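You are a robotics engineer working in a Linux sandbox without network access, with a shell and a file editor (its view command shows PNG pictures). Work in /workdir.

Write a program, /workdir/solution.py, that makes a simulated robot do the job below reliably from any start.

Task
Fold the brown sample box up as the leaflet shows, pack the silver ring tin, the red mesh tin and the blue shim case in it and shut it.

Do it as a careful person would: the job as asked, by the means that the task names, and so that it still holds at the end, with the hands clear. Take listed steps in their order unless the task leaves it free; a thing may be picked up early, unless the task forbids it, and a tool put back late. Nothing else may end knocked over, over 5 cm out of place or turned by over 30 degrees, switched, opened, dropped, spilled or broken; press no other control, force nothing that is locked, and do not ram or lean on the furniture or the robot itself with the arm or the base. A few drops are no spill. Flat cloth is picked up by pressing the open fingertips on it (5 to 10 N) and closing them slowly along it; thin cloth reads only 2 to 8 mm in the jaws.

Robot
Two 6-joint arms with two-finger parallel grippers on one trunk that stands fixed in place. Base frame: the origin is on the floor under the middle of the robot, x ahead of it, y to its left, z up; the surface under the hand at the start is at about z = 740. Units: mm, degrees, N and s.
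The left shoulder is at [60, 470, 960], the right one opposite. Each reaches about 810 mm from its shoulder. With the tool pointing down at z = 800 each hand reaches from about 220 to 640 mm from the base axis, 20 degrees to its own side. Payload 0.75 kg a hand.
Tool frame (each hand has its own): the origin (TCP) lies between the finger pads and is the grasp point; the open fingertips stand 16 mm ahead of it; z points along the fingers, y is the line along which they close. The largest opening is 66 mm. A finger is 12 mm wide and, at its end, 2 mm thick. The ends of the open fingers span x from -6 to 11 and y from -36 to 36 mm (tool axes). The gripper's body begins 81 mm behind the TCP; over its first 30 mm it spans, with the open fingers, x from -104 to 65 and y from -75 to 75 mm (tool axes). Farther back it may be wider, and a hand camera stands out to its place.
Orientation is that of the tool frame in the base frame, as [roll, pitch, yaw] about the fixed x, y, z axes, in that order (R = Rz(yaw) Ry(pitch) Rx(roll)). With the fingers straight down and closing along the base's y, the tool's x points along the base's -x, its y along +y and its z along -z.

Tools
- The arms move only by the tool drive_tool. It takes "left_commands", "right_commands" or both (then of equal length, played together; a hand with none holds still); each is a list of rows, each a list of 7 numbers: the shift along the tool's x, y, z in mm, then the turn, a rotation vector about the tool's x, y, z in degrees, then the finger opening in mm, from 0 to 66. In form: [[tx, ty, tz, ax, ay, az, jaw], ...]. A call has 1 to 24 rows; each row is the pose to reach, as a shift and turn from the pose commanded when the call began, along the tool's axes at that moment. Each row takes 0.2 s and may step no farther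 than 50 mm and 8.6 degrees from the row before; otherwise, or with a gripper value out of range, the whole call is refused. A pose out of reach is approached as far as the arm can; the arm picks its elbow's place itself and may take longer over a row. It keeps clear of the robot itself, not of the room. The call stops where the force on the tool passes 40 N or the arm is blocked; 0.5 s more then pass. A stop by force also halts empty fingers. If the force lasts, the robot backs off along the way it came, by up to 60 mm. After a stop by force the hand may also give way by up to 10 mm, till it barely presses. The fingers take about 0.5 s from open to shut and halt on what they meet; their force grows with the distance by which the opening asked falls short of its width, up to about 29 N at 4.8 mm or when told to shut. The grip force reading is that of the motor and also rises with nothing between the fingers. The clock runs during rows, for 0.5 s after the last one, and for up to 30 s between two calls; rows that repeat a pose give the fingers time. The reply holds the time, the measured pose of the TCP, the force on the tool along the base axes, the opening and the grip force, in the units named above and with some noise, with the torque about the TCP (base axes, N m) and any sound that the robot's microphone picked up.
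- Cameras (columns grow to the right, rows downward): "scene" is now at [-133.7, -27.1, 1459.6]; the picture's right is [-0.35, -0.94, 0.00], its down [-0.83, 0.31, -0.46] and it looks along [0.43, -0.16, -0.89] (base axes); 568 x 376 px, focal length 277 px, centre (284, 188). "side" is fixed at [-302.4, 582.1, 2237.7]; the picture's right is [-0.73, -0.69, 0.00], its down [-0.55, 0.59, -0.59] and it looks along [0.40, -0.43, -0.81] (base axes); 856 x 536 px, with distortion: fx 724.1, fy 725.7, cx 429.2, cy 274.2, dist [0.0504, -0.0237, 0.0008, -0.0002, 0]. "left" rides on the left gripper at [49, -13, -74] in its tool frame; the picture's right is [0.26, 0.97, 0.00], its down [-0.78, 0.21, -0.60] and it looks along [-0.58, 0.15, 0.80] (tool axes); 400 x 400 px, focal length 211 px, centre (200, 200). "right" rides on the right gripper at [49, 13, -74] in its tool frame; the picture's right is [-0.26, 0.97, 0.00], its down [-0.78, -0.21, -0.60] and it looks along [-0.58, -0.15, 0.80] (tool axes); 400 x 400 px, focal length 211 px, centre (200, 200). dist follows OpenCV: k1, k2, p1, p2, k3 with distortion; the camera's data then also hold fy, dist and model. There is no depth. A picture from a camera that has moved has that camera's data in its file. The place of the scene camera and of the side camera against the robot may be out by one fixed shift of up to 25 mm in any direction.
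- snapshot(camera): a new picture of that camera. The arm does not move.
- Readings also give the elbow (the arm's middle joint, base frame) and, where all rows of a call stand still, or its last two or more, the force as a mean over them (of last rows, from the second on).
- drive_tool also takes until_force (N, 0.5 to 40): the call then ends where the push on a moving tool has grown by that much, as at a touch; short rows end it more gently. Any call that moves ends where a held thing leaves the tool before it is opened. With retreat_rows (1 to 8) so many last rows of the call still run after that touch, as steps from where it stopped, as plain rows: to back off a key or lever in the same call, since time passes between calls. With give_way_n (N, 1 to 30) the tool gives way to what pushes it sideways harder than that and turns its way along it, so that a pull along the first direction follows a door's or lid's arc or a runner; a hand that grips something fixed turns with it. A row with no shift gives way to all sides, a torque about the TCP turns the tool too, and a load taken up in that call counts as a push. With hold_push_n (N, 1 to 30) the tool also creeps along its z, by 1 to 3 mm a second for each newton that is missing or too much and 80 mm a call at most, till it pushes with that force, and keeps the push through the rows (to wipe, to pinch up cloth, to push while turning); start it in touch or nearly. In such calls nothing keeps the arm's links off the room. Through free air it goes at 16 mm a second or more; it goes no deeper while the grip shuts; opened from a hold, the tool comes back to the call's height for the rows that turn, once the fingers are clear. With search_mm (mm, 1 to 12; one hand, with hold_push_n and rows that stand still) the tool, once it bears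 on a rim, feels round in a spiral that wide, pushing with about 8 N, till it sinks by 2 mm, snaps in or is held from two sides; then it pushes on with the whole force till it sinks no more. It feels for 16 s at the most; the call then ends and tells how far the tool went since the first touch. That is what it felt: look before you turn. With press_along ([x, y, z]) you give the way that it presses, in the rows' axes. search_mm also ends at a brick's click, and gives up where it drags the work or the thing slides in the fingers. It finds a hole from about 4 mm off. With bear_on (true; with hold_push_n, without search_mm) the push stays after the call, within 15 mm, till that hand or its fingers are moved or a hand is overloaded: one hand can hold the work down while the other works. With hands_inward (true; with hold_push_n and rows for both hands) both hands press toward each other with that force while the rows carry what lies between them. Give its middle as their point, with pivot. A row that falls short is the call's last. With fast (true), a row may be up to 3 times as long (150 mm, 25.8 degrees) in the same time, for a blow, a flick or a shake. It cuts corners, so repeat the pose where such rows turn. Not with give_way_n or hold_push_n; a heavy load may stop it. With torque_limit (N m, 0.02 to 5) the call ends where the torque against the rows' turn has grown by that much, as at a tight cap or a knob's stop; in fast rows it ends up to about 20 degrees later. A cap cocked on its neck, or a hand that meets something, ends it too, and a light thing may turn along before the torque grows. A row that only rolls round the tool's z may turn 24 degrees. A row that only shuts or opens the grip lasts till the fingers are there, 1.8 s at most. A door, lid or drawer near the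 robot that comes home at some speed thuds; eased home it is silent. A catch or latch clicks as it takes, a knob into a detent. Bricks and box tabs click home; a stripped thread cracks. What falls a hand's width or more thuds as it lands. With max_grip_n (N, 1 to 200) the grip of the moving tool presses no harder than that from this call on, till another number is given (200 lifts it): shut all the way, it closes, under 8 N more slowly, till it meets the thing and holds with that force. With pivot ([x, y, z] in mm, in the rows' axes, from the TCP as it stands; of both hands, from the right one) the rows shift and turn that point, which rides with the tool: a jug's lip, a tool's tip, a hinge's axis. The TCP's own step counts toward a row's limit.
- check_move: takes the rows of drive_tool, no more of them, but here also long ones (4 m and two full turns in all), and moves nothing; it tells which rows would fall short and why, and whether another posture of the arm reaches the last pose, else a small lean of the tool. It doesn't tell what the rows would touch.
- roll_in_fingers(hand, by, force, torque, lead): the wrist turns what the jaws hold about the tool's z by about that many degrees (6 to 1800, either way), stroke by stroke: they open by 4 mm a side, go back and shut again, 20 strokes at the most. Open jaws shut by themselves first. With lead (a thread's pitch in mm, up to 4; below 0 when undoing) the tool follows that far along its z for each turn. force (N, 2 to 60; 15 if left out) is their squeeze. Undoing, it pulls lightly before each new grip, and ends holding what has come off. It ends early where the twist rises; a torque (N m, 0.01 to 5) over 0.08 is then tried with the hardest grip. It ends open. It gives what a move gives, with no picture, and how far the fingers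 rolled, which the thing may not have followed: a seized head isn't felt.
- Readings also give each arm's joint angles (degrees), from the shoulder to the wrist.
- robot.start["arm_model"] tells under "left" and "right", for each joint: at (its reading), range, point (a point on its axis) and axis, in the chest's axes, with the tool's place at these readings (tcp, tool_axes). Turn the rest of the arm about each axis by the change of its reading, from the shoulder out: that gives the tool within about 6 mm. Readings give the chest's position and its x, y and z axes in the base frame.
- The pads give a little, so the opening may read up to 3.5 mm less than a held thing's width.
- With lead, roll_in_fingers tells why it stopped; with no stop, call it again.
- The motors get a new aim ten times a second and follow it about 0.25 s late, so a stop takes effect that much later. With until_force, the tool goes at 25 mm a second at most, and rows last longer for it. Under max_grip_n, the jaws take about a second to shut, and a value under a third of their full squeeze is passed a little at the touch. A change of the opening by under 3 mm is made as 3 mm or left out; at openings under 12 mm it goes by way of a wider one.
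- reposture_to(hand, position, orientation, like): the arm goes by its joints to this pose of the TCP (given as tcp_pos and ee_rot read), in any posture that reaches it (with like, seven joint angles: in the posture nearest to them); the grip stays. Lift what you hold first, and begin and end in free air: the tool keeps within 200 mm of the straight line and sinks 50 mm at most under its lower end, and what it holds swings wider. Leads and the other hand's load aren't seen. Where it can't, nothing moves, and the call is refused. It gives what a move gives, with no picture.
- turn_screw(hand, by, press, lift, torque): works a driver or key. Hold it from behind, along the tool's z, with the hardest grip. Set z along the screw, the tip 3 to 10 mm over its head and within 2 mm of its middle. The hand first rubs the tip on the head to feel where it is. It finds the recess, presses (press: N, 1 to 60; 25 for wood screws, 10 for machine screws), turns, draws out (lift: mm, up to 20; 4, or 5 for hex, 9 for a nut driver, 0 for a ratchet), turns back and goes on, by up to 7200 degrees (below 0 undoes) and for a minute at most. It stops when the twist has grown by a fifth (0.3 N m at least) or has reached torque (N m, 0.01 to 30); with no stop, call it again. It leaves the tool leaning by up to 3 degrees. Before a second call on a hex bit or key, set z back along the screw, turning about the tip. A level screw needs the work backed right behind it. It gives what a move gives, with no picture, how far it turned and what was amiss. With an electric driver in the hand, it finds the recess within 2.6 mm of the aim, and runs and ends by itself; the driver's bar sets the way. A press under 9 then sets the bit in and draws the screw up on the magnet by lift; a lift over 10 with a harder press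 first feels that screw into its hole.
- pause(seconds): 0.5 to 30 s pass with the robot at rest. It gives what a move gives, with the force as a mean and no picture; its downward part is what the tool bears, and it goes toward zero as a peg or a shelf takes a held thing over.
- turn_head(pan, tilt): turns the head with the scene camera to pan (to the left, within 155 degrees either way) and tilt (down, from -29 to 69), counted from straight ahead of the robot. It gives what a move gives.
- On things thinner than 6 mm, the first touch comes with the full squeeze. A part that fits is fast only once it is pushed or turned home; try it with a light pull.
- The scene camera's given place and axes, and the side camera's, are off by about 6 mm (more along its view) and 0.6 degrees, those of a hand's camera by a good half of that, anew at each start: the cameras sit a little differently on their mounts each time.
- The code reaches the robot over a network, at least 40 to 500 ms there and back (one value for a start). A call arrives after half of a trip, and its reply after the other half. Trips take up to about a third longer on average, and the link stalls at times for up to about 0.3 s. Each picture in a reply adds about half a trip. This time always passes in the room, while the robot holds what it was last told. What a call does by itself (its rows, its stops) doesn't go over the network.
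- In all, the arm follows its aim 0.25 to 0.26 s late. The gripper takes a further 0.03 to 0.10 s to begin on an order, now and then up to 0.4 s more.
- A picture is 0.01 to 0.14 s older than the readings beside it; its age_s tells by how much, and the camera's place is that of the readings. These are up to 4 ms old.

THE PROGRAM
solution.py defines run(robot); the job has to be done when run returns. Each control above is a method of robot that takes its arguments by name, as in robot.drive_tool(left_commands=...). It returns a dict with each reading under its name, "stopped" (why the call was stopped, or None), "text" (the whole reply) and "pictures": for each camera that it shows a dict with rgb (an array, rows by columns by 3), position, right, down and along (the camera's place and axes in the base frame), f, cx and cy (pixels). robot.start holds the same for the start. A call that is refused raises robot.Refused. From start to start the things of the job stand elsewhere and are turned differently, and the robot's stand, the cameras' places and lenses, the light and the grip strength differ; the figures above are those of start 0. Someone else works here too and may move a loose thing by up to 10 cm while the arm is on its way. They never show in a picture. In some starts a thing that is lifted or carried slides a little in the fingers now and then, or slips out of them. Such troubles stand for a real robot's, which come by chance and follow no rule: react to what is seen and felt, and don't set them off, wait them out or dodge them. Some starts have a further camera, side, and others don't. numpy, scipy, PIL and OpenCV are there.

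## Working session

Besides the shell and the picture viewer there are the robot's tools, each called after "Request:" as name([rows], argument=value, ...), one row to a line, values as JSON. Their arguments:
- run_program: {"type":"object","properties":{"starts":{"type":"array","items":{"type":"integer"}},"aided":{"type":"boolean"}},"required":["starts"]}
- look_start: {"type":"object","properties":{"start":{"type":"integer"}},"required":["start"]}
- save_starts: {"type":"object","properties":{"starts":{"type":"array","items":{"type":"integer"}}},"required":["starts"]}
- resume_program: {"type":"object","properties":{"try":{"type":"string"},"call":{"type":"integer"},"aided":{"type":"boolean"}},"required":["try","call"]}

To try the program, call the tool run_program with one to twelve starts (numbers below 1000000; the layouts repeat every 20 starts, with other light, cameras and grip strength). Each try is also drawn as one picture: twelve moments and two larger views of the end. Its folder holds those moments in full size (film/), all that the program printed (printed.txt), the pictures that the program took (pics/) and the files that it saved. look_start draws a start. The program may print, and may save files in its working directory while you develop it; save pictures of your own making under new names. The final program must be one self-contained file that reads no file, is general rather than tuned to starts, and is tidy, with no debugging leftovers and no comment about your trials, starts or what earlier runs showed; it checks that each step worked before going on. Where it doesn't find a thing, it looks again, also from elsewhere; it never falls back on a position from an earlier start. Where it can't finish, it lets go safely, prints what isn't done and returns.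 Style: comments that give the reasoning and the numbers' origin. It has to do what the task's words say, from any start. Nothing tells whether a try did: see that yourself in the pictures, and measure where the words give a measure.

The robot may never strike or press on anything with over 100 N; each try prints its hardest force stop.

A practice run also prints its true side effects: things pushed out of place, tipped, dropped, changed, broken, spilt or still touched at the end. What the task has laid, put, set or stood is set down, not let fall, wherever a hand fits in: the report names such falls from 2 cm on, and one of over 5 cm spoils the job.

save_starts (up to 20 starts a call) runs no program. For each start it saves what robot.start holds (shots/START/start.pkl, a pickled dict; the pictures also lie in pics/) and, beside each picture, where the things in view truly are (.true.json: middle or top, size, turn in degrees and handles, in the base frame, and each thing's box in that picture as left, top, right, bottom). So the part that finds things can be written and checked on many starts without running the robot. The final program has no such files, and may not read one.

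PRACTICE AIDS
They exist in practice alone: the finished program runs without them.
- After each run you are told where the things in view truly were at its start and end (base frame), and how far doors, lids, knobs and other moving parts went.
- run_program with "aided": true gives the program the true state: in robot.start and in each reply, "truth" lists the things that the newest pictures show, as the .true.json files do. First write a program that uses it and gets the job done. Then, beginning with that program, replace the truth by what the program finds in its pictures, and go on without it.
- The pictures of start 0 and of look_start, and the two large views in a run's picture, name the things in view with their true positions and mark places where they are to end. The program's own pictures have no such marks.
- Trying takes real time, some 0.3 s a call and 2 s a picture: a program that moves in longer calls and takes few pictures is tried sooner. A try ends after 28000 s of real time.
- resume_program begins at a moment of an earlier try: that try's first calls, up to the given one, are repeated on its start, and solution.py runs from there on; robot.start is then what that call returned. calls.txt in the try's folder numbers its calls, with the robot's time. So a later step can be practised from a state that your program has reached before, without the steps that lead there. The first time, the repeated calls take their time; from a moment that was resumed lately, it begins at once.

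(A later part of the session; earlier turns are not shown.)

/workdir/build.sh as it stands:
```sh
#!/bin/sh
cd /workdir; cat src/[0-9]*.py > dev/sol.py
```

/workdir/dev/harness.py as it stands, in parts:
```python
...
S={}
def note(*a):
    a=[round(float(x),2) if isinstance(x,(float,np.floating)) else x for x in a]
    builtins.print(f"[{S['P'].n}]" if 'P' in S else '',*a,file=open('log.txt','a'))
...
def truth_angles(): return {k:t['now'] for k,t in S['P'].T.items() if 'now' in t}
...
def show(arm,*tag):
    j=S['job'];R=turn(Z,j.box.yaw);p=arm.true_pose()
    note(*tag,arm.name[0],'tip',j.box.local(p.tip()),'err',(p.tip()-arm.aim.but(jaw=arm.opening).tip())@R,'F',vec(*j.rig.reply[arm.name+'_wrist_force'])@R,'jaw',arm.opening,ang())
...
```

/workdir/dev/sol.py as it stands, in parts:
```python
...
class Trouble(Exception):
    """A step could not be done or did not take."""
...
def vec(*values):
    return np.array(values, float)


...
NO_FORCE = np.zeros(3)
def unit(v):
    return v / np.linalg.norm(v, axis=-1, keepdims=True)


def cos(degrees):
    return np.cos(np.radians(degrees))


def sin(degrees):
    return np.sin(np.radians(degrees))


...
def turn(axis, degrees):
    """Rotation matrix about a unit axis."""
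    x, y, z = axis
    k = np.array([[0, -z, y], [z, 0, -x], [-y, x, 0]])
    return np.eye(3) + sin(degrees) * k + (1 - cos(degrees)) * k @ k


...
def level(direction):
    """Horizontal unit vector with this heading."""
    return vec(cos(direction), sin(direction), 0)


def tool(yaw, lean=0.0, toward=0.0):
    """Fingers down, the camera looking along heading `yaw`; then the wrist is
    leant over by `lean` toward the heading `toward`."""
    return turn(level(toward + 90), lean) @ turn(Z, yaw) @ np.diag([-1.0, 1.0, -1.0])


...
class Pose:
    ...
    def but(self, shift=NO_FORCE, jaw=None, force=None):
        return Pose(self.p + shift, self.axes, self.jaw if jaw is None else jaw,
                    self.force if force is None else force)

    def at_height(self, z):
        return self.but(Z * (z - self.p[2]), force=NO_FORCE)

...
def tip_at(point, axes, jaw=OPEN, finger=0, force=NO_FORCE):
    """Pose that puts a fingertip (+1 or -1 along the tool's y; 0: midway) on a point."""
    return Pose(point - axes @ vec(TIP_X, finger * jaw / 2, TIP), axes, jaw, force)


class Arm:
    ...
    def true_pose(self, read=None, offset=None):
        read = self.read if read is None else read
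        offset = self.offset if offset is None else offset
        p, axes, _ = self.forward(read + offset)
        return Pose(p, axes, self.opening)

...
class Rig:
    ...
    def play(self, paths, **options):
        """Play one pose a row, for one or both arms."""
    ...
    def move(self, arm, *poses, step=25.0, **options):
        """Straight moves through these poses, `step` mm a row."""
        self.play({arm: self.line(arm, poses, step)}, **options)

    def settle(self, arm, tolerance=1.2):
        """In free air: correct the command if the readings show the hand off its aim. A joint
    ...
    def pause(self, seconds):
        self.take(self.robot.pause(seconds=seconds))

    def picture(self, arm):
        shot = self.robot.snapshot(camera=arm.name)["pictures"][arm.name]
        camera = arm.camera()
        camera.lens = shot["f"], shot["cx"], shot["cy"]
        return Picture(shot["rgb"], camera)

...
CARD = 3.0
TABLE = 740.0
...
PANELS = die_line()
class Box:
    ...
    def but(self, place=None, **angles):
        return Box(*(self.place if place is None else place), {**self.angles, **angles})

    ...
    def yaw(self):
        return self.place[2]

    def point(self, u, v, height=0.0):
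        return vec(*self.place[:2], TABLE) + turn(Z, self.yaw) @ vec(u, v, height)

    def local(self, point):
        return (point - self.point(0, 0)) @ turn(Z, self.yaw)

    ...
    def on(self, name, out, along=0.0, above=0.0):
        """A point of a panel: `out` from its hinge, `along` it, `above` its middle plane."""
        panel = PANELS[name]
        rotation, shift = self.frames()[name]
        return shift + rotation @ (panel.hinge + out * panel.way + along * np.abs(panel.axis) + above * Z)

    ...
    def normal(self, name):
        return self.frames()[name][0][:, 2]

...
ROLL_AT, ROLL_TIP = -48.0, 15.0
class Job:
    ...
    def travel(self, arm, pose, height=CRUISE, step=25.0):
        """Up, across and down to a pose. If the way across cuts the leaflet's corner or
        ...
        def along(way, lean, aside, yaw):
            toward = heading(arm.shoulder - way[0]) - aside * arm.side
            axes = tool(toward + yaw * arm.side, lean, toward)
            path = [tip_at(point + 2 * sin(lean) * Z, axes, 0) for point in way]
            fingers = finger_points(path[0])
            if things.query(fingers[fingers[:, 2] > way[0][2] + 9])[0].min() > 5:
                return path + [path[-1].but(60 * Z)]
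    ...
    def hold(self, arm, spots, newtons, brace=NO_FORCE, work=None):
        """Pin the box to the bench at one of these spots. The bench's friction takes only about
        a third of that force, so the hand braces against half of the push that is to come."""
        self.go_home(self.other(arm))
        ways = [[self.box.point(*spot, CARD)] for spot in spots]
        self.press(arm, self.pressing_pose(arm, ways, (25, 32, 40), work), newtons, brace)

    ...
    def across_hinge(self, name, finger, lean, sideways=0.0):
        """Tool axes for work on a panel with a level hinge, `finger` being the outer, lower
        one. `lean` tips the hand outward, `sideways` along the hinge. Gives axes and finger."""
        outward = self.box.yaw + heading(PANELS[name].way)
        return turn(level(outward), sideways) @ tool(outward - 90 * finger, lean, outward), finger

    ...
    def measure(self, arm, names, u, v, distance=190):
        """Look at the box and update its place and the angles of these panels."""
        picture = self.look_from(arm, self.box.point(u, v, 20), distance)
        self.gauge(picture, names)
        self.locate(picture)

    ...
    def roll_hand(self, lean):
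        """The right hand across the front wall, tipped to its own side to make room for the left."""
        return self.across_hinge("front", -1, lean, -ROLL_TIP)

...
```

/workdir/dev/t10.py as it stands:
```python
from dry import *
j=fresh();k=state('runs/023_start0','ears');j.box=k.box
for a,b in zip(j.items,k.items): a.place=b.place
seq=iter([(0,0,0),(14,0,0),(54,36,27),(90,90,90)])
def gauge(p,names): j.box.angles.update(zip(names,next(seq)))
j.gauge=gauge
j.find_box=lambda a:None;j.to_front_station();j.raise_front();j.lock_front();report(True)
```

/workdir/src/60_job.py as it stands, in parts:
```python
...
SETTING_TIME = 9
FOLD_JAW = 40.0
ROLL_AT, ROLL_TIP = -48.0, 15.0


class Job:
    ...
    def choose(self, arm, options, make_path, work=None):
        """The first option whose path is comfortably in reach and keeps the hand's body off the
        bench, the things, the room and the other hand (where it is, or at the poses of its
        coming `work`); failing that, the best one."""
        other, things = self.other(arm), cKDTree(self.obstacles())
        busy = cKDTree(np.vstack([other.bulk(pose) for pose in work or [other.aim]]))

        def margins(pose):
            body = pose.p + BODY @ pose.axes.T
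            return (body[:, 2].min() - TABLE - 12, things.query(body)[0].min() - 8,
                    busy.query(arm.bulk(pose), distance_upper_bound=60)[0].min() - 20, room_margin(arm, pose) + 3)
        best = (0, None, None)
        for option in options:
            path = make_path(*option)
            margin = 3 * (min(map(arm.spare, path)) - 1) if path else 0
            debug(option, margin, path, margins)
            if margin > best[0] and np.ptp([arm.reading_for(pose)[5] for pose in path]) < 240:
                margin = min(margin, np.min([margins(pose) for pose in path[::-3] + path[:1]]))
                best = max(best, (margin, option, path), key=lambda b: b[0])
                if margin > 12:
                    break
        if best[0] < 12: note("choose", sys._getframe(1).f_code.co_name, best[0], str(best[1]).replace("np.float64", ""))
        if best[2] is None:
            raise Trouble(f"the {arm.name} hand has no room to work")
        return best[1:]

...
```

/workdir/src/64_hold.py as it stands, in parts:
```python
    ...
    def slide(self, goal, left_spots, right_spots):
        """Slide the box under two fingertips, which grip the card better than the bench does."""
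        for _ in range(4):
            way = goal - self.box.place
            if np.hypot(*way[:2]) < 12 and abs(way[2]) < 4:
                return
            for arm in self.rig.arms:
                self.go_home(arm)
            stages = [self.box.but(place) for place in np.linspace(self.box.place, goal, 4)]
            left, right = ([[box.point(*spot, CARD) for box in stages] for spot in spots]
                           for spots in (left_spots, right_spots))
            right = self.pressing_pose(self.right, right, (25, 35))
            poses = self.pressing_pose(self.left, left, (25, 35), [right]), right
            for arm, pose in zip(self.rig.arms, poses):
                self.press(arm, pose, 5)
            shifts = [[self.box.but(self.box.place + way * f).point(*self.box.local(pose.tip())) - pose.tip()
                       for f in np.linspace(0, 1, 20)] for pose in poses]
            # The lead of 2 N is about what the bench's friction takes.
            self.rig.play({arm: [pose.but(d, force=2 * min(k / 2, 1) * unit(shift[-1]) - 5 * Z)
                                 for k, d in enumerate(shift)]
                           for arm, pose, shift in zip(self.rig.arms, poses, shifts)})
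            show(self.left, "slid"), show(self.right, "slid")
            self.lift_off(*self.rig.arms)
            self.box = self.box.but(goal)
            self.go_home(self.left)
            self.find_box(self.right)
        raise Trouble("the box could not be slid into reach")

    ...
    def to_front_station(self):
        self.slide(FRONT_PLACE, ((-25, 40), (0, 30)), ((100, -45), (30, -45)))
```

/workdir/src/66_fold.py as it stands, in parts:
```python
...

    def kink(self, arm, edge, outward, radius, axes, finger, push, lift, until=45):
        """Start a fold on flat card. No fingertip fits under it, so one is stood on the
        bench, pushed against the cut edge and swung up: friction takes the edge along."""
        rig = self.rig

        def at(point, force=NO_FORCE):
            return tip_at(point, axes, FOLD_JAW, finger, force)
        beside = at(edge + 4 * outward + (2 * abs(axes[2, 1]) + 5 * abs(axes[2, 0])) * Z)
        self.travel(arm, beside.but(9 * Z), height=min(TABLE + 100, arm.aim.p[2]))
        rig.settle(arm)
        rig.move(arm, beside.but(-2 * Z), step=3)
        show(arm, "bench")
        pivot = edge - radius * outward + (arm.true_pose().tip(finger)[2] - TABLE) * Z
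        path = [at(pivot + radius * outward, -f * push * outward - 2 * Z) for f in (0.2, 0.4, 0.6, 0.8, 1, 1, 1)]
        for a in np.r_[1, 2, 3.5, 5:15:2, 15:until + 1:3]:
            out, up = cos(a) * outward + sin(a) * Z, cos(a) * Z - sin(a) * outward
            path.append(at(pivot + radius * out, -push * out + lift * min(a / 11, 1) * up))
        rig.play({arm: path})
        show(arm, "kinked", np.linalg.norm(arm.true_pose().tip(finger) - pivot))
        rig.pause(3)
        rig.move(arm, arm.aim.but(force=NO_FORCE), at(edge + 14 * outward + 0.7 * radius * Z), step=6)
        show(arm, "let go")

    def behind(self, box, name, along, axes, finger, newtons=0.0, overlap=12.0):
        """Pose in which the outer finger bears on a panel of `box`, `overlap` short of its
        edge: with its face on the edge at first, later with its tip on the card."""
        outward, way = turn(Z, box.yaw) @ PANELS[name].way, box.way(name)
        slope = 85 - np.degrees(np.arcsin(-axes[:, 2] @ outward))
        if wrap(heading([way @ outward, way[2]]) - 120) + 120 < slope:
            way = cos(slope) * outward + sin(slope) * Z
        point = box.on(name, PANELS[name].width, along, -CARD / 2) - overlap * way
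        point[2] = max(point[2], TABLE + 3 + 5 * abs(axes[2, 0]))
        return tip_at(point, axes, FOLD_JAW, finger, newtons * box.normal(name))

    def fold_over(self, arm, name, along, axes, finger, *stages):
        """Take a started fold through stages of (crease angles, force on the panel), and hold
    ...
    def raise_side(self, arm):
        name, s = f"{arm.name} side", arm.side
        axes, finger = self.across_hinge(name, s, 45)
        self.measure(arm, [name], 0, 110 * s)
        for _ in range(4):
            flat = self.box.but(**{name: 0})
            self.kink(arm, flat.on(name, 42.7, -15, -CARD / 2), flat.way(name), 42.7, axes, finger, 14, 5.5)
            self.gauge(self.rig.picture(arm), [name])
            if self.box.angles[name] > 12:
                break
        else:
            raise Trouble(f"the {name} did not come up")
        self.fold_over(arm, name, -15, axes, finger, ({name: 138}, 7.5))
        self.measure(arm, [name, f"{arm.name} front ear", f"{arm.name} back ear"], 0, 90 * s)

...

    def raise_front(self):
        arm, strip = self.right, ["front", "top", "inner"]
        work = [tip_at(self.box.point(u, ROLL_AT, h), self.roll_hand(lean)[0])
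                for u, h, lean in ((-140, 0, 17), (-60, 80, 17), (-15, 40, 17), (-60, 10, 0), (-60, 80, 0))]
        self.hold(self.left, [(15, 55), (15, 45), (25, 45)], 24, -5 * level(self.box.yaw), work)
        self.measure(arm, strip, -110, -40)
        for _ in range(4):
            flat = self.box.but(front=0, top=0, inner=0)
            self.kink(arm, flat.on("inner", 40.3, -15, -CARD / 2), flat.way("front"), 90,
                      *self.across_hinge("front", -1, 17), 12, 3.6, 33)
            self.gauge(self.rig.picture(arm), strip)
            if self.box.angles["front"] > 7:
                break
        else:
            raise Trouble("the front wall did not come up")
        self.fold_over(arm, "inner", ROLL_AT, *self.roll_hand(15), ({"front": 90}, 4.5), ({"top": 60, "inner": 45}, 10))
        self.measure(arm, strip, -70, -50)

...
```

```bash
cd /workdir && python3 - <<'E'
s=open('src/64_hold.py').read()
s=s.replace("((-25, 40), (0, 30)), ((100, -45), (30, -45))","((35, 40), (15, 40)), ((-135, -50), (-95, -50))")
s=s.replace('''        for _ in range(4):
            way = goal - self.box.place
            if np.hypot(*way[:2]) < 12 and abs(way[2]) < 4:
                return
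''','''        for attempt in range(5):
            way = goal - self.box.place
            if np.hypot(*way[:2]) < 8 + 2 * attempt and abs(way[2]) < 3 + attempt:
                return
''')
s=s.replace('''            # The lead of 2 N is about what the bench's friction takes.
            self.rig.play({arm: [pose.but(d, force=2 * min(k / 2, 1) * unit(shift[-1]) - 5 * Z)''','''            # The lead of 3.5 N is about what the friction of the bench and the joints takes.
            self.rig.play({arm: [pose.but(d, force=3.5 * min(k / 3, 1) * unit(shift[-1]) - 5 * Z)''')
open('src/64_hold.py','w').write(s)
s=open('src/60_job.py').read()
s=s.replace('str(best[1]).replace("np.float64", "")','[o for o in best[1] or [] if np.ndim(o) == 0]')
open('src/60_job.py','w').write(s)
E
./build.sh; python3 dev/t10.py 2>&1 | head -8
cat > lg.sh <<'E'
#!/bin/sh
# usage: lg.sh [sed-delete-pattern of angle tags]
f=$(ls -d /workdir/runs/* | tail -1)/log.txt
if [ -n "$1" ]; then sed -E "s/ ($1)=[-0-9?]*//g" $f; else cat $f; fi | cut -c1-220
E
```

```text
spare, hand-hand, body-things, body-table, room
slide>press>travel l                                                   [ 15. 249.  39.  70.  30.]
slide>press l                                                          [ 14. 281.  29.  60.  30.]
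slide>press>travel r                                                   [ 12. 100.  53.  70.  30.]
slide>press r                                                          [11. 98. 44. 60. 30.]
slide l                                                                [13. 98. 27. 60. 30.]
slide r                                                                [11. 98. 44. 60. 30.]
slide>lift_off l                                                       [ 13. 111.  27.  60.  30.]
```

Request:
resume_program(try="runs/023_start0", call=217, aided=true)

```text
start 0: the program ran to its end; ended at 768 s after 45 calls; force stops 0; side effects: sample box is still touched; picture: runs/025_start0/film.png
truly, at the start (base frame, mm): brown sample box middle [336.0, -141.0, 741.0], turned -76.0 degrees; silver ring tin middle [269.0, 116.0, 749.0], turned -93.0 degrees; brown sample box inside top [338.0, -141.0, 743.0], turned -76.0 degrees; red mesh tin middle [301.0, -361.0, 749.0], turned -104.0 degrees; blue shim case middle [430.0, 79.0, 749.0], turned -66.0 degrees; brown sample box left back ear middle [398.0, -10.0, 741.0], turned to 0.0 degrees (shut 90.0, open 0.0); brown sample box left side middle [310.0, -31.0, 741.0], turned to 0.0 degrees (shut 90.0, open 0.0); brown sample box left lid wing middle [486.0, 1.0, 741.0], turned to 0.0 degrees (shut 90.0, open 0.0); brown sample box left front ear middle [220.0, -53.0, 741.0], turned to -0.0 degrees (shut 90.0, open 0.0); brown sample box back wall middle [425.0, -120.0, 741.0], turned to -0.0 degrees (shut 90.0, open 0.0); brown sample box right side middle [363.0, -251.0, 741.0], turned to 0.0 degrees (shut 90.0, open 0.0); brown sample box right back ear middle [450.0, -230.0, 741.0], turned to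 0.0 degrees (shut 90.0, open 0.0); brown sample box lid middle [508.0, -100.0, 741.0], turned to -0.0 degrees (shut 90.0, open 0.0); brown sample box right front ear middle [272.0, -273.0, 741.0], turned to -0.0 degrees (shut 90.0, open 0.0); brown sample box front wall middle [248.0, -162.0, 741.0], turned to -0.0 degrees (shut 90.0, open 0.0); brown sample box wall top middle [224.0, -168.0, 741.0], turned to -0.0 degrees (shut 90.0, open 0.0)
truly, at the end (base frame, mm): brown sample box middle [444.0, -39.0, 741.0], turned -74.0 degrees; silver ring tin middle [255.0, 152.0, 749.0], turned -48.0 degrees; brown sample box inside top [445.0, -38.0, 743.0], turned -74.0 degrees; red mesh tin middle [301.0, -361.0, 749.0], turned -104.0 degrees; blue shim case middle [345.0, 144.0, 749.0], turned -91.0 degrees; brown sample box left side middle [417.0, 56.0, 762.0], turned to 72.3 degrees (shut 90.0, open 0.0); brown sample box left back ear middle [489.0, 52.0, 769.0], turned to 84.2 degrees (shut 90.0, open 0.0); brown sample box inner wall middle [309.0, -76.0, 744.0], turned to -1.4 degrees (shut 90.0, open 0.0); brown sample box left front ear middle [360.0, 13.0, 770.0], turned to 88.2 degrees (shut 90.0, open 0.0); brown sample box wall top middle [332.0, -70.0, 742.0], turned to 6.7 degrees (shut 90.0, open 0.0); brown sample box back wall middle [531.0, -14.0, 742.0], turned to 0.0 degrees (shut 90.0, open 0.0); brown sample box front wall middle [356.0, -63.0, 742.0], turned to 0.0 degrees (shut 90.0, open 0.0); brown sample box right front ear middle [397.0, -125.0, 769.0], turned to 83.1 degrees (shut 90.0, open 0.0); brown sample box right back ear middle [529.0, -91.0, 768.0], turned to 84.2 degrees (shut 90.0, open 0.0); brown sample box right side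 middle [470.0, -132.0, 762.0], turned to 75.6 degrees (shut 90.0, open 0.0); brown sample box left lid wing middle [588.0, 109.0, 742.0], turned to 0.0 degrees (shut 90.0, open 0.0)
truly, parts that move: brown sample box left back ear turns from 90 (shut) to 0 (open) degrees: 0 at the start, 0 to 84.3 on the way, 84.2 at the end; brown sample box left side turns from 90 (shut) to 0 (open) degrees: 0 at the start, 0 to 74 on the way, 72.3 at the end; brown sample box left lid wing turns from 90 (shut) to 0 (open) degrees: 0 at the start, 0 to 0 on the way, 0 at the end; brown sample box left front ear turns from 90 (shut) to 0 (open) degrees: -0 at the start, -0 to 88.3 on the way, 88.2 at the end; brown sample box back wall turns from 90 (shut) to 0 (open) degrees: -0 at the start, -0 to 0.1 on the way, 0 at the end; brown sample box right side turns from 90 (shut) to 0 (open) degrees: 0 at the start, 0 to 75.6 on the way, 75.6 at the end; brown sample box right back ear turns from 90 (shut) to 0 (open) degrees: 0 at the start, 0 to 84.3 on the way, 84.2 at the end; brown sample box lid turns from 90 (shut) to 0 (open) degrees: -0 at the start, -0.1 to -0 on the way, -0.1 at the end
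```

```bash
cd /workdir && ./lg.sh 'lbe|rbe'
```

```text
[222] slid l tip [57.5 55.7  3.3] err [ 7.3  6.6 -0.6] F [-9.1  8.4  6.7] jaw 0.0 T[445, -40, 742] 14 t0 lfe=88 ls=74 rfe=83 rs=76
[222] slid r tip [-88.  -81.5   3.7] err [ 5.4 -2.6 -0.2] F [-5.5 -1.4  5.4] jaw 0.0 T[445, -40, 742] 14 t0 lfe=88 ls=74 rfe=83 rs=76
[227] locate [ 4.6  3.  -1.7] [447.6 -39.   14.3] 0.99 142 T[444, -40, 742] 14 t0 lfe=88 ls=74 rfe=83 rs=76
[227] === saved to_front_station call 227 t 675.7 T[444, -40, 742] 14 t0 lfe=88 ls=74 rfe=83 rs=76
[232] locate [-1.4  0.   0.3] [446.2 -39.   14.5] 0.99 146 T[443, -40, 741] 14 t0 lfe=88 ls=72 rfe=83 rs=76
[236] bench r tip [-142.6  -13.8    7.9] err [1.3 1.2 3.4] F [-4.9 -5.3  8.7] jaw 40.0 T[442, -40, 741] 14 t0 lfe=88 ls=72 rfe=83 rs=76
[237] kinked 74.45 r tip [-103.5  -24.5   59.6] err [21.9 -9.5  2.8] F [-1.3  1.9 -4.9] jaw 39.8 T[443, -39, 741] 15 t0 lfe=88 ls=72 rfe=83 rs=76
[239] let go r tip [-153.4  -15.3   67.6] err [ 0.5 -0.3 -1.2] F [ 7.   5.6 -3.2] jaw 39.8 T[443, -40, 741] 15 t0 lfe=88 ls=72 rfe=83 rs=76
[244] bench r tip [-143.6  -14.6    7.4] err [0.3 0.4 3. ] F [-5.2 -3.9 12.1] jaw 40.0 T[443, -40, 741] 15 t0 lfe=88 ls=72 rfe=83 rs=76
[245] kinked 75.55 r tip [-103.4  -24.4   61. ] err [22.  -9.4  4.6] F [-1.2 -0.5 -4.4] jaw 39.8 T[444, -39, 741] 15 t0 lfe=88 ls=72 rfe=83 rs=76
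[247] let go r tip [-153.7  -15.5   68. ] err [ 0.2 -0.5 -0.8] F [ 6.3  4.7 -3.6] jaw 39.8 T[443, -39, 741] 15 t0 lfe=88 ls=72 rfe=83 rs=76
[250] bench r tip [-144.7  -16.3    7.2] err [-0.8 -1.3  2.8] F [-5.1 -3.1 17.8] jaw 40.3 T[443, -39, 741] 15 t0 lfe=88 ls=72 rfe=83 rs=76
[251] kinked 75.55 r tip [-103.6  -24.5   60.7] err [21.8 -9.5  4.4] F [-1.5 -0.2 -4.4] jaw 39.8 T[444, -39, 741] 15 t0 lfe=88 ls=72 rfe=83 rs=76
[253] let go r tip [-154.1  -15.7   68.2] err [-0.2 -0.7 -0.6] F [ 5.6  5.4 -4.1] jaw 39.8 T[444, -39, 741] 15 t0 lfe=88 ls=72 rfe=83 rs=76
[258] bench r tip [-144.5  -14.6    7.8] err [-0.6  0.4  3.4] F [-7.4 -8.5 11. ] jaw 40.2 T[443, -39, 741] 15 t0 lfe=88 ls=72 rfe=83 rs=76
[259] kinked 73.93 r tip [-102.   -27.    59.8] err [ 23.3 -12.    3. ] F [-0.6  0.4 -5.3] jaw 39.8 T[444, -38, 741] 16 t0 lfe=88 ls=72 rfe=83 rs=76 top=7
[261] let go r tip [-153.8  -15.4   68.1] err [ 0.1 -0.4 -0.7] F [ 6.2  5.2 -2.9] jaw 39.8 T[444, -39, 741] 16 t0 lfe=88 ls=72 rfe=83 rs=76 top=7
[262] Traceback (most recent call last):
  File "/workdir/dev/harness.py", line 55, in play
    else: eval('j.'+st+('' if '(' in st else '()'),{**vars(sol),'j':j});save(''.join(c for c in st if c.isalnum() or c=='_'))
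          ~~~~^^^^^^^^^^^^^^^^^^^^^^^^^^^^^^^^^^^^^^^^^^^^^^^^^^^^^^^^^
  File "<string>", line 1, in <module>
  File "/workdir/dev/sol.py", line 1371, in raise_front
    raise Trouble("the front wall did not come up")
sol.Trouble: the front wall did not come up

[262] T[444, -39, 741] 16 t0 lfe=88 ls=72 rfe=83 rs=76 top=7
```

```bash
cd /workdir && cat > solution.py <<'E'
import sys; sys.path.insert(0,'/workdir/dev')
from harness import *
def trial(j,lean,N,T,along=-15,down=2,jaw=40,angles=((.5,1,2),(3,4),(5,6),(8,10),(12,14),(17,20),(23,26),(29,32))):
    arm=j.right;rig=j.rig;axes,finger=j.across_hinge('front',-1,lean)
    flat=j.box.but(front=0,top=0,inner=0);outward=flat.way('front');radius=90;edge=flat.on('inner',40.3,along,-CARD/2);R=turn(Z,flat.yaw)
    def at(p,f=NO_FORCE): return tip_at(p,axes,jaw,finger,f)
    def tip(): return arm.true_pose().tip(finger)
    def sh(*t):
        p=flat.local(tip());A=truth_angles();b=flat.but(**{k:A[k] for k in('front','top','inner')});e=flat.local(b.on('inner',40.3,along,0))
        note(*t,[A[k] for k in('front','top','inner')],'tip',p,'tip-edge',p-e,vec(*rig.reply['right_wrist_force'])@R,rig.reply['right_grip_force'],S['P'].T['brown sample box']['tilt']);return (p-e)[0]
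    beside=at(edge+4*outward+2*sin(lean)*Z);note('--- lean',lean,'N',N,'T',T)
    j.travel(arm,beside.but(9*Z),height=TABLE+60)
    rig.settle(arm)
    rig.move(arm,beside.but(-2*Z),step=3);sh('down')
    pivot=edge-radius*outward+(tip()[2]-TABLE)*Z
    rig.play({arm:[at(pivot+radius*outward,-f*N*outward-down*Z) for f in(.2,.4,.6,.8,1,1,1)]});sh('push')
    def P(a):
        r=cos(a)*outward+sin(a)*Z;t=cos(a)*Z-sin(a)*outward
        return at(pivot+radius*r,-N*r+min(a/11,1)*T*t)
    for A in angles:
        rig.play({arm:[P(a) for a in A]})
        if sh(A)>8: break
    rig.move(arm, arm.aim.but(force=NO_FORCE), at(edge + 14 * outward + 42 * Z), step=6);sh('off')
def held(j):
    work = [tip_at(j.box.point(u, ROLL_AT, h), j.roll_hand(lean)[0]) for u, h, lean in ((-140, 0, 17), (-60, 80, 17), (-15, 40, 17), (-60, 10, 0), (-60, 80, 0))]
    j.hold(j.left, [(15, 50), (15, 45), (25, 45)], 24, -5 * level(j.box.yaw), work)
    j.measure(j.right,['front'],-110,-40)
def k1(j):
    for lean,N,T in((17,12,0),(24,12,0),(24,7,0)):
        trial(j,lean,N,T)
        if sum(truth_angles()[k] for k in('front','top','inner'))>3: break
def run(robot): play(robot,[held,k1],'/workdir/runs/025_start0/state_to_front_station.pkl')
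E
```

```text
(no output)
```

Request:
resume_program(try="runs/025_start0", call=227, aided=true)

```text
start 0: the program ran to its end; ended at 717 s after 18 calls; force stops 0; side effects: sample box is still touched; picture: runs/026_start0/film.png
truly, at the start (base frame, mm): brown sample box middle [336.0, -141.0, 741.0], turned -76.0 degrees; silver ring tin middle [269.0, 116.0, 749.0], turned -93.0 degrees; brown sample box inside top [338.0, -141.0, 743.0], turned -76.0 degrees; red mesh tin middle [301.0, -361.0, 749.0], turned -104.0 degrees; blue shim case middle [430.0, 79.0, 749.0], turned -66.0 degrees; brown sample box left back ear middle [398.0, -10.0, 741.0], turned to 0.0 degrees (shut 90.0, open 0.0); brown sample box left side middle [310.0, -31.0, 741.0], turned to 0.0 degrees (shut 90.0, open 0.0); brown sample box left lid wing middle [486.0, 1.0, 741.0], turned to 0.0 degrees (shut 90.0, open 0.0); brown sample box left front ear middle [220.0, -53.0, 741.0], turned to -0.0 degrees (shut 90.0, open 0.0); brown sample box back wall middle [425.0, -120.0, 741.0], turned to -0.0 degrees (shut 90.0, open 0.0); brown sample box right side middle [363.0, -251.0, 741.0], turned to 0.0 degrees (shut 90.0, open 0.0); brown sample box right back ear middle [450.0, -230.0, 741.0], turned to 0.0 degrees (shut 90.0, open 0.0); brown sample box lid middle [508.0, -100.0, 741.0], turned to -0.0 degrees (shut 90.0, open 0.0); brown sample box right front ear middle [272.0, -273.0, 741.0], turned to -0.0 degrees (shut 90.0, open 0.0); brown sample box front wall middle [248.0, -162.0, 741.0], turned to -0.0 degrees (shut 90.0, open 0.0); brown sample box wall top middle [224.0, -168.0, 741.0], turned to -0.0 degrees (shut 90.0, open 0.0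)
truly, at the end (base frame, mm): brown sample box middle [443.0, -39.0, 741.0], turned -75.0 degrees; silver ring tin middle [255.0, 152.0, 749.0], turned -48.0 degrees; brown sample box inside top [444.0, -39.0, 743.0], turned -75.0 degrees; red mesh tin middle [301.0, -361.0, 749.0], turned -104.0 degrees; blue shim case middle [345.0, 144.0, 749.0], turned -91.0 degrees; brown sample box left side middle [418.0, 55.0, 762.0], turned to 74.0 degrees (shut 90.0, open 0.0); brown sample box left back ear middle [490.0, 50.0, 769.0], turned to 84.2 degrees (shut 90.0, open 0.0); brown sample box inner wall middle [307.0, -75.0, 743.0], turned to -0.2 degrees (shut 90.0, open 0.0); brown sample box wall top middle [331.0, -69.0, 742.0], turned to -0.4 degrees (shut 90.0, open 0.0); brown sample box left front ear middle [360.0, 13.0, 770.0], turned to 88.2 degrees (shut 90.0, open 0.0); brown sample box front wall middle [355.0, -62.0, 742.0], turned to 1.0 degrees (shut 90.0, open 0.0); brown sample box back wall middle [530.0, -16.0, 742.0], turned to 0.0 degrees (shut 90.0, open 0.0); brown sample box right front ear middle [394.0, -125.0, 769.0], turned to 83.1 degrees (shut 90.0, open 0.0); brown sample box right back ear middle [527.0, -92.0, 768.0], turned to 84.2 degrees (shut 90.0, open 0.0); brown sample box right side middle [467.0, -133.0, 762.0], turned to 75.6 degrees (shut 90.0, open 0.0); brown sample box left lid wing middle [589.0, 106.0, 742.0], turned to 0.0 degrees (shut 90.0, open 0.0)
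truly, parts that move: brown sample box left back ear turns from 90 (shut) to 0 (open) degrees: 0 at the start, 0 to 84.3 on the way, 84.2 at the end; brown sample box left side turns from 90 (shut) to 0 (open) degrees: 0 at the start, 0 to 74 on the way, 74 at the end; brown sample box left lid wing turns from 90 (shut) to 0 (open) degrees: 0 at the start, 0 to 0 on the way, 0 at the end; brown sample box left front ear turns from 90 (shut) to 0 (open) degrees: -0 at the start, -0 to 88.3 on the way, 88.2 at the end; brown sample box back wall turns from 90 (shut) to 0 (open) degrees: -0 at the start, -0 to -0 on the way, 0 at the end; brown sample box right side turns from 90 (shut) to 0 (open) degrees: 0 at the start, 0 to 75.6 on the way, 75.6 at the end; brown sample box right back ear turns from 90 (shut) to 0 (open) degrees: 0 at the start, 0 to 84.3 on the way, 84.2 at the end; brown sample box lid turns from 90 (shut) to 0 (open) degrees: -0 at the start, -0 to -0 on the way, 0 at the end
```

```bash
cd /workdir && ./lg.sh 'lbe|rbe'
```

```text
[232] locate [-1.7  0.2  0.2] [445.9 -38.8  14.5] 0.99 142 T[442, -40, 741] 14 t0 lfe=88 ls=74 rfe=83 rs=76
[232] === saved held call 232 t 690.8 T[442, -40, 741] 14 t0 lfe=88 ls=74 rfe=83 rs=76
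[232] --- lean 17 N 12 T 0
[235] down [0.0, -0.0, 0.0] tip [-164.1  -15.6    1.7] tip-edge [-5.1 -0.6  0.2] [-2.3 -3.4 10.5] 0.3 0
[236] push [-0.0, -0.0, 0.0] tip [-159.5  -10.8    3.6] tip-edge [-0.5  4.2  2.1] [-18.5  -4.7   3.3] 5.5 0
[237] (0.5, 1, 2) [0.0, 0.1, 0.1] tip [-159.2  -11.2    3.4] tip-edge [-0.2  3.8  1.7] [-10.8   1.2  -4.2] 6.6 0
[238] (3, 4) [0.0, 1.0, 1.0] tip [-158.8  -11.3    5.2] tip-edge [0.2 3.7 2.1] [-9.5  4.  -6.4] 7.0 0
[239] (5, 6) [0.0, 2.7, 2.7] tip [-158.5  -11.7    7.6] tip-edge [0.3 3.3 2. ] [-10.2   2.3  -4.8] 6.9 0
[240] (8, 10) [2.9, 4.8, 4.5] tip [-157.   -11.8   15.5] tip-edge [1.  3.2 2.4] [-12.8  -0.5  -4.7] 4.8 0
[241] (12, 14) [4.3, 7.0, 6.6] tip [-155.6  -12.    20.7] tip-edge [1.2 3.  2.3] [-11.5  -1.3  -4.5] 4.5 0
[242] (17, 20) [7.3, 10.6, 10.0] tip [-152.   -12.2   30.3] tip-edge [1.6 2.8 2.4] [-11.2   0.1  -2.9] 4.1 0
[243] (23, 26) [10.6, 12.5, 11.5] tip [-149.   -12.4   37.3] tip-edge [1.6 2.6 2.4] [-10.6  -0.1  -4.2] 3.9 0
[244] (29, 32) [15.2, 14.1, 12.8] tip [-144.2  -12.6   45.2] tip-edge [2.  2.4 2.2] [-8.1  2.2 -4.5] 2.7 0
[245] off [1.0, -0.4, -0.2] tip [-173.2  -15.2   41.4] tip-edge [-14.2  -0.2  38.8] [ 6.   4.9 -4. ] 0.0 0
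[245] --- lean 24 N 12 T 0
[245] Traceback (most recent call last):
  File "/workdir/dev/harness.py", line 54, in play
    if callable(st): st(j);save(st.__name__)
                     ~~^^^
  File "solution.py", line 30, in k1
    trial(j,lean,N,T)
    ~~~~~^^^^^^^^^^^^
  File "solution.py", line 12, in trial
    j.travel(arm,beside.but(9*Z),height=TABLE+60)
    ~~~~~~~~^^^^^^^^^^^^^^^^^^^^^^^^^^^^^^^^^^^^^
  File "/workdir/dev/sol.py", line 858, in travel
    rig.play({arm: path + rig.line(arm, across, 40, start) + arm.between(over, pose, step) + [pose]})
    ~~~~~~~~^^^^^^^^^^^^^^^^^^^^^^^^^^^^^^^^^^^^^^^^^^^^^^^^^^^^^^^^^^^^^^^^^^^^^^^^^^^^^^^^^^^^^^^^^
  File "/workdir/dev/sol.py", line 304, in play
    raise Trouble(f"a pose is out of the {arm.name} arm's reach")
sol.Trouble: a pose is out of the right arm's reach

[245] T[443, -39, 741] 15 t0 lfe=88 ls=74 rfe=83 rs=76
```

```bash
cd /workdir
cat > solution.py <<'E'
import sys; sys.path.insert(0,'/workdir/dev')
from harness import *
def trial(j,lean,N,mix,along=-15,down=2,jaw=40,angles=((.3,.6,1,2),(3,4.5,6),(8,10,12),(14,16),(18,20),(22,24),(26,28),(30,32))):
    arm=j.right;rig=j.rig;axes,finger=j.across_hinge('front',-1,lean)
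    flat=j.box.but(front=0,top=0,inner=0);outward=flat.way('front');radius=90;edge=flat.on('inner',40.3,along,-CARD/2);R=turn(Z,flat.yaw)
    def at(p,f=NO_FORCE): return tip_at(p,axes,jaw,finger,f)
    def tip(): return arm.true_pose().tip(finger)
    def sh(*t):
        p=flat.local(tip());A=truth_angles();b=flat.but(**{k:A[k] for k in('front','top','inner')});e=flat.local(b.on('inner',40.3,along,0))
        note(*t,[A[k] for k in('front','top','inner')],'tip',p,'tip-edge',p-e,vec(*rig.reply['right_wrist_force'])@R,rig.reply['right_grip_force'],S['P'].T['brown sample box']['tilt']);return (p-e)[0]
    beside=at(edge+4*outward+2*sin(lean)*Z);note('--- lean',lean,'N',N,mix)
    j.travel(arm,beside.but(9*Z),height=TABLE+60)
    rig.settle(arm)
    rig.move(arm,beside.but(-2*Z),step=3);sh('down')
    dz=(tip()[2]-TABLE)*Z
    rig.play({arm:[at(edge+dz,-f*N*outward-down*Z) for f in(.2,.4,.6,.8,1,1,1)]});sh('push')
    def P(a):
        b=flat.but(front=a,top=a,inner=.9*a);e=b.on('inner',40.3,along,0)
        d=unit(mix*b.way('inner')+(1-mix)*unit(e-b.on('front',0,along)))
        return at(e+dz-CARD/2*Z,-N*d)
    for A in angles:
        rig.play({arm:[P(a) for a in A]})
        if abs(sh(A))>8: break
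    rig.pause(3);sh('held')
    rig.move(arm, arm.aim.but(force=NO_FORCE), at(edge + 10 * outward + 62 * Z), step=6);sh('off')
def k1(j):
    for lean,N,T in((17,14,0.3),(17,14,0.7),(17,17,0.5)):
        trial(j,lean,N,T)
        if sum(truth_angles()[k] for k in('front','top','inner'))>3: break
def run(robot): play(robot,[k1],'/workdir/runs/026_start0/state_held.pkl')
E
```

```text
(no output)
```

Request:
resume_program(try="runs/026_start0", call=232, aided=true)

```text
start 0: the program ran to its end; ended at 719 s after 12 calls; force stops 0; side effects: sample box is still touched; picture: runs/027_start0/film.png
truly, at the start (base frame, mm): brown sample box middle [336.0, -141.0, 741.0], turned -76.0 degrees; silver ring tin middle [269.0, 116.0, 749.0], turned -93.0 degrees; brown sample box inside top [338.0, -141.0, 743.0], turned -76.0 degrees; red mesh tin middle [301.0, -361.0, 749.0], turned -104.0 degrees; blue shim case middle [430.0, 79.0, 749.0], turned -66.0 degrees; brown sample box left back ear middle [398.0, -10.0, 741.0], turned to 0.0 degrees (shut 90.0, open 0.0); brown sample box left side middle [310.0, -31.0, 741.0], turned to 0.0 degrees (shut 90.0, open 0.0); brown sample box left lid wing middle [486.0, 1.0, 741.0], turned to 0.0 degrees (shut 90.0, open 0.0); brown sample box left front ear middle [220.0, -53.0, 741.0], turned to -0.0 degrees (shut 90.0, open 0.0); brown sample box back wall middle [425.0, -120.0, 741.0], turned to -0.0 degrees (shut 90.0, open 0.0); brown sample box right side middle [363.0, -251.0, 741.0], turned to 0.0 degrees (shut 90.0, open 0.0); brown sample box right back ear middle [450.0, -230.0, 741.0], turned to 0.0 degrees (shut 90.0, open 0.0); brown sample box lid middle [508.0, -100.0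, 741.0], turned to -0.0 degrees (shut 90.0, open 0.0); brown sample box right front ear middle [272.0, -273.0, 741.0], turned to -0.0 degrees (shut 90.0, open 0.0); brown sample box front wall middle [248.0, -162.0, 741.0], turned to -0.0 degrees (shut 90.0, open 0.0); brown sample box wall top middle [224.0, -168.0, 741.0], turned to -0.0 degrees (shut 90.0, open 0.0)
truly, at the end (base frame, mm): brown sample box middle [443.0, -39.0, 741.0], turned -75.0 degrees; silver ring tin middle [255.0, 152.0, 749.0], turned -48.0 degrees; brown sample box inside top [445.0, -38.0, 743.0], turned -75.0 degrees; red mesh tin middle [301.0, -361.0, 749.0], turned -104.0 degrees; blue shim case middle [345.0, 144.0, 749.0], turned -91.0 degrees; brown sample box left side middle [418.0, 55.0, 762.0], turned to 74.0 degrees (shut 90.0, open 0.0); brown sample box left back ear middle [490.0, 51.0, 769.0], turned to 84.2 degrees (shut 90.0, open 0.0); brown sample box inner wall middle [308.0, -75.0, 747.0], turned to -1.3 degrees (shut 90.0, open 0.0); brown sample box left front ear middle [360.0, 13.0, 770.0], turned to 88.2 degrees (shut 90.0, open 0.0); brown sample box wall top middle [332.0, -69.0, 742.0], turned to 12.2 degrees (shut 90.0, open 0.0); brown sample box back wall middle [531.0, -15.0, 742.0], turned to 0.0 degrees (shut 90.0, open 0.0); brown sample box front wall middle [356.0, -62.0, 741.0], turned to -0.0 degrees (shut 90.0, open 0.0); brown sample box right front ear middle [395.0, -125.0, 769.0], turned to 83.2 degrees (shut 90.0, open 0.0); brown sample box right back ear middle [528.0, -92.0, 768.0], turned to 84.2 degrees (shut 90.0, open 0.0); brown sample box right side middle [468.0, -132.0, 762.0], turned to 75.6 degrees (shut 90.0, open 0.0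); brown sample box left lid wing middle [589.0, 108.0, 742.0], turned to 0.0 degrees (shut 90.0, open 0.0)
truly, parts that move: brown sample box left back ear turns from 90 (shut) to 0 (open) degrees: 0 at the start, 0 to 84.3 on the way, 84.2 at the end; brown sample box left side turns from 90 (shut) to 0 (open) degrees: 0 at the start, 0 to 74 on the way, 74 at the end; brown sample box left lid wing turns from 90 (shut) to 0 (open) degrees: 0 at the start, 0 to 0 on the way, 0 at the end; brown sample box left front ear turns from 90 (shut) to 0 (open) degrees: -0 at the start, -0 to 88.2 on the way, 88.2 at the end; brown sample box back wall turns from 90 (shut) to 0 (open) degrees: -0 at the start, -0 to -0 on the way, 0 at the end; brown sample box right side turns from 90 (shut) to 0 (open) degrees: 0 at the start, 0 to 75.6 on the way, 75.6 at the end; brown sample box right back ear turns from 90 (shut) to 0 (open) degrees: 0 at the start, 0 to 84.2 on the way, 84.2 at the end; brown sample box lid turns from 90 (shut) to 0 (open) degrees: -0 at the start, -0 to -0 on the way, 0 at the end
```

```bash
cd /workdir && ./lg.sh 'lbe|rbe'
```

```text
[232] --- lean 17 N 14 0.3
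[236] down [0.0, -0.0, 0.0] tip [-161.4  -12.     1.8] tip-edge [-2.4  3.   0.3] [-2.1 -3.5  5.9] 0.0 0
[237] push [0.1, -0.0, 0.0] tip [-159.4  -12.5    2. ] tip-edge [-0.4  2.5  0.3] [-17.4  -4.8   3.7] 7.3 0
[238] (0.3, 0.6, 1, 2) [0.9, -0.0, 0.0] tip [-158.2  -13.3    3. ] tip-edge [0.8 1.7 0.1] [-11.8   2.3  -6.6] 7.4 0
[239] (3, 4.5, 6) [3.6, 5.3, 4.8] tip [-156.4  -14.1   15.1] tip-edge [1.3 0.9 0.4] [-15.1  -1.1  -4.9] 5.8 0
[240] (8, 10, 12) [7.4, 12.7, 11.9] tip [-150.5  -14.6   31.3] tip-edge [1.6 0.4 0.6] [-13.3  -1.1  -3.3] 4.9 0
[241] (14, 16) [9.0, 20.0, 14.4] tip [-145.1  -14.5   39.8] tip-edge [1.6 0.5 0.6] [-11.3  -1.   -0.9] 4.5 0
[242] (18, 20) [-0.0, 12.2, -1.3] tip [-125.1  -22.6   50.4] tip-edge [33.  -7.6 39.8] [-3.6 -0.9 -3.4] 0.0 0
[243] held [-0.0, 12.2, -1.3] tip [-118.7  -28.    51.7] tip-edge [ 39.4 -13.   41.2] [-2.4 -0.8 -2.8] 0.1 0
[244] off [-0.0, 12.2, -1.3] tip [-168.8  -14.9   61.3] tip-edge [-10.6   0.1  50.8] [ 6.   5.7 -3.5] 0.0 0
[244] === saved k1 call 244 t 719.3 T[443, -39, 741] 15 t0 lfe=88 ls=74 rfe=83 rs=76 top=12
```

```bash
cd /workdir && python3 - <<'E'
s=open('src/66_fold.py').read()
a=s.index('    def kink');b=s.index('    def behind')
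s=s[:a]+'''    def kink(self, arm, name, along, axes, finger, curl, lift):
        """Start a fold on flat card. No fingertip fits under it, so one is stood on the
        bench, pushed against the cut edge and swung up: friction takes the edge along.
        `curl` holds the angles to which the creases bend, `lift` the force that takes."""
        rig, flat = self.rig, self.box.but(**dict.fromkeys(curl, 0.0))
        outward, width = flat.way(name), 40.3 if name == "inner" else PANELS[name].width

        def at(box, shift, force=NO_FORCE):
            return tip_at(box.on(name, width, along) + shift, axes, FOLD_JAW, finger, force)
        beside = at(flat, 4 * outward + (2 * abs(axes[2, 1]) + 5 * abs(axes[2, 0]) - CARD / 2) * Z)
        self.travel(arm, beside.but(9 * Z), height=min(TABLE + 100, arm.aim.p[2]))
        rig.settle(arm)
        rig.move(arm, beside.but(-2 * Z), step=3)
        show(arm, "bench")
        # The touch shows at what height the readings put the bench.
        level_error = (arm.true_pose().tip(finger)[2] - TABLE - CARD / 2) * Z
        path = [at(flat, level_error, -f * EDGE_PUSH * outward - 2 * Z) for f in (0.2, 0.4, 0.6, 0.8, 1, 1, 1)]
        for f in np.linspace(0.1, 1, 17) ** 1.6:
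            box = flat.but(**{crease: f * angle for crease, angle in curl.items()})
            path.append(at(box, level_error, -EDGE_PUSH * box.way(name) + lift * min(4 * f, 1) * box.normal(name)))
        rig.play({arm: path})
        show(arm, "kinked")
        rig.pause(3)
        clear = path[-1].but(force=NO_FORCE)
        rig.move(arm, clear, beside.but(10 * outward).at_height(clear.p[2]), step=6)
        show(arm, "let go")

    def start_fold(self, arm, name, along, axes, finger, curl, lift):
        """Kink a panel until a finger can surely get under its edge."""
        for _ in range(5):
            if self.box.on(name, PANELS[name].width)[2] > TABLE + 13:
                return
            self.kink(arm, name, along, axes, finger, curl, lift)
            self.gauge(self.rig.picture(arm), list(curl))
        raise Trouble(f"the {name} did not come up")

'''+s[b:]
a=s.index('        for _ in range(4):\n            flat = self.box.but(**{name: 0})');b=s.index('        self.fold_over(arm, name, -15')
s=s[:a]+'''        self.start_fold(arm, name, -15, axes, finger, {name: 45}, 5.5)
'''+s[b:]
a=s.index('        for _ in range(4):\n            flat = self.box.but(front=0');b=s.index('        self.measure(arm, strip, -70, -50)')
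s=s[:a]+'''        self.start_fold(arm, "inner", -15, *self.across_hinge("front", -1, 17), {"front": 12, "top": 32, "inner": 20}, 1.5)
        self.fold_over(arm, "inner", ROLL_AT, *self.roll_hand(15), ({"front": 55, "top": 40, "inner": 20}, 4.5),
                       ({"front": 90, "top": 60, "inner": 45}, 9))
'''+s[b:]
s=s.replace("[(15, 55), (15, 45), (25, 45)]","[(15, 50), (15, 45), (25, 45)]")
s=s.replace('''        self.hold(self.left, [(15, 50), (15, 45), (25, 45)], 24, -5 * level(self.box.yaw), work)
''','''        self.hold(self.left, [(15, 50), (15, 45), (25, 45)], 24, -5 * level(self.box.yaw), work)

    def raise_front(self):
        arm, strip = self.right, ["front", "top", "inner"]
''').replace('''    def raise_front(self):
        arm, strip = self.right, ["front", "top", "inner"]
        work =''','''    def hold_for_front(self):
        work =''')
s=s.replace("newtons=0.0, overlap=12.0","newtons=0.0").replace("        slope = 85 -","        overlap = 17 if name == \"inner\" else 12\n        slope = 85 -")
open('src/66_fold.py','w').write(s)
s=open('src/60_job.py').read()
s=s.replace("FOLD_JAW = 40.0\n","FOLD_JAW = 40.0\nEDGE_PUSH = 14.0\n")
open('src/60_job.py','w').write(s)
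E
./build.sh; sed -i 's/j.raise_front()/j.hold_for_front();j.raise_front()/' dev/t10.py; python3 dev/t10.py | tail -7
cat > solution.py <<'E'
import sys; sys.path.insert(0,'/workdir/dev')
from harness import *
def run(robot): play(robot,['raise_front','lock_front'],'/workdir/runs/026_start0/state_held.pkl')
E
```

```text
measure>look_from>travel r                                             [ 29.  53. 103. 161.  30.]
start_fold:inner>kink:inner>travel r                                   [12. 55. 87. 86. 10.]
start_fold:inner>kink:inner r                                          [10. 67. 76. 75. 10.]
fold_over:inner>travel r                                               [  7. 103.  76.  68.  10.]
fold_over:inner r                                                      [ 8. 46. 72. 68. 30.]
travel r                                                               [ 22.  53.  91. 131.  30.]
 r                                                                     [22. 39. 25. 80. 30.]
```

Request:
resume_program(try="runs/026_start0", call=232, aided=true)

```text
start 0: the program ran to its end; ended at 784 s after 30 calls; force stops 1, the hardest at 40 N; side effects: sample box is still touched; sample box inner is still touched; picture: runs/028_start0/film.png
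truly, at the start (base frame, mm): brown sample box middle [336.0, -141.0, 741.0], turned -76.0 degrees; silver ring tin middle [269.0, 116.0, 749.0], turned -93.0 degrees; brown sample box inside top [338.0, -141.0, 743.0], turned -76.0 degrees; red mesh tin middle [301.0, -361.0, 749.0], turned -104.0 degrees; blue shim case middle [430.0, 79.0, 749.0], turned -66.0 degrees; brown sample box left back ear middle [398.0, -10.0, 741.0], turned to 0.0 degrees (shut 90.0, open 0.0); brown sample box left side middle [310.0, -31.0, 741.0], turned to 0.0 degrees (shut 90.0, open 0.0); brown sample box left lid wing middle [486.0, 1.0, 741.0], turned to 0.0 degrees (shut 90.0, open 0.0); brown sample box left front ear middle [220.0, -53.0, 741.0], turned to -0.0 degrees (shut 90.0, open 0.0); brown sample box back wall middle [425.0, -120.0, 741.0], turned to -0.0 degrees (shut 90.0, open 0.0); brown sample box right side middle [363.0, -251.0, 741.0], turned to 0.0 degrees (shut 90.0, open 0.0); brown sample box right back ear middle [450.0, -230.0, 741.0], turned to 0.0 degrees (shut 90.0, open 0.0); brown sample box lid middle [508.0, -100.0, 741.0], turned to -0.0 degrees (shut 90.0, open 0.0); brown sample box right front ear middle [272.0, -273.0, 741.0], turned to -0.0 degrees (shut 90.0, open 0.0); brown sample box front wall middle [248.0, -162.0, 741.0], turned to -0.0 degrees (shut 90.0, open 0.0); brown sample box wall top middle [224.0, -168.0, 741.0], turned to -0.0 degrees (shut 90.0, open 0.0)
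truly, at the end (base frame, mm): brown sample box middle [442.0, -38.0, 741.0], turned -74.0 degrees; silver ring tin middle [255.0, 152.0, 749.0], turned -48.0 degrees; brown sample box inside top [444.0, -38.0, 743.0], turned -74.0 degrees; red mesh tin middle [301.0, -361.0, 749.0], turned -104.0 degrees; blue shim case middle [345.0, 144.0, 749.0], turned -91.0 degrees; brown sample box left side middle [416.0, 55.0, 763.0], turned to 75.9 degrees (shut 90.0, open 0.0); brown sample box right front ear middle [415.0, -125.0, 768.0], turned to 127.6 degrees (shut 90.0, open 0.0); brown sample box left back ear middle [488.0, 50.0, 768.0], turned to 84.2 degrees (shut 90.0, open 0.0); brown sample box wall top middle [384.0, -55.0, 786.0], turned to 55.9 degrees (shut 90.0, open 0.0); brown sample box inner wall middle [406.0, -48.0, 792.0], turned to 14.0 degrees (shut 90.0, open 0.0); brown sample box left front ear middle [374.0, 21.0, 768.0], turned to 126.3 degrees (shut 90.0, open 0.0); brown sample box front wall middle [378.0, -56.0, 763.0], turned to 97.2 degrees (shut 90.0, open 0.0); brown sample box right side middle [468.0, -132.0, 762.0], turned to 75.1 degrees (shut 90.0, open 0.0); brown sample box back wall middle [529.0, -14.0, 742.0], turned to 0.0 degrees (shut 90.0, open 0.0); brown sample box right back ear middle [527.0, -91.0, 768.0], turned to 84.2 degrees (shut 90.0, open 0.0); brown sample box left lid wing middle [587.0, 109.0, 742.0], turned to 0.0 degrees (shut 90.0, open 0.0)
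truly, parts that move: brown sample box left back ear turns from 90 (shut) to 0 (open) degrees: 0 at the start, 0 to 84.3 on the way, 84.2 at the end; brown sample box left side turns from 90 (shut) to 0 (open) degrees: 0 at the start, 0 to 75.9 on the way, 75.9 at the end; brown sample box left lid wing turns from 90 (shut) to 0 (open) degrees: 0 at the start, 0 to 0 on the way, 0 at the end; brown sample box left front ear turns from 90 (shut) to 0 (open) degrees: -0 at the start, -0 to 153.9 on the way, 126.3 at the end; brown sample box back wall turns from 90 (shut) to 0 (open) degrees: -0 at the start, -0 to -0 on the way, 0 at the end; brown sample box right side turns from 90 (shut) to 0 (open) degrees: 0 at the start, 0 to 75.6 on the way, 75.1 at the end; brown sample box right back ear turns from 90 (shut) to 0 (open) degrees: 0 at the start, 0 to 84.2 on the way, 84.2 at the end; brown sample box lid turns from 90 (shut) to 0 (open) degrees: -0 at the start, -0 to -0 on the way, -0 at the end
```

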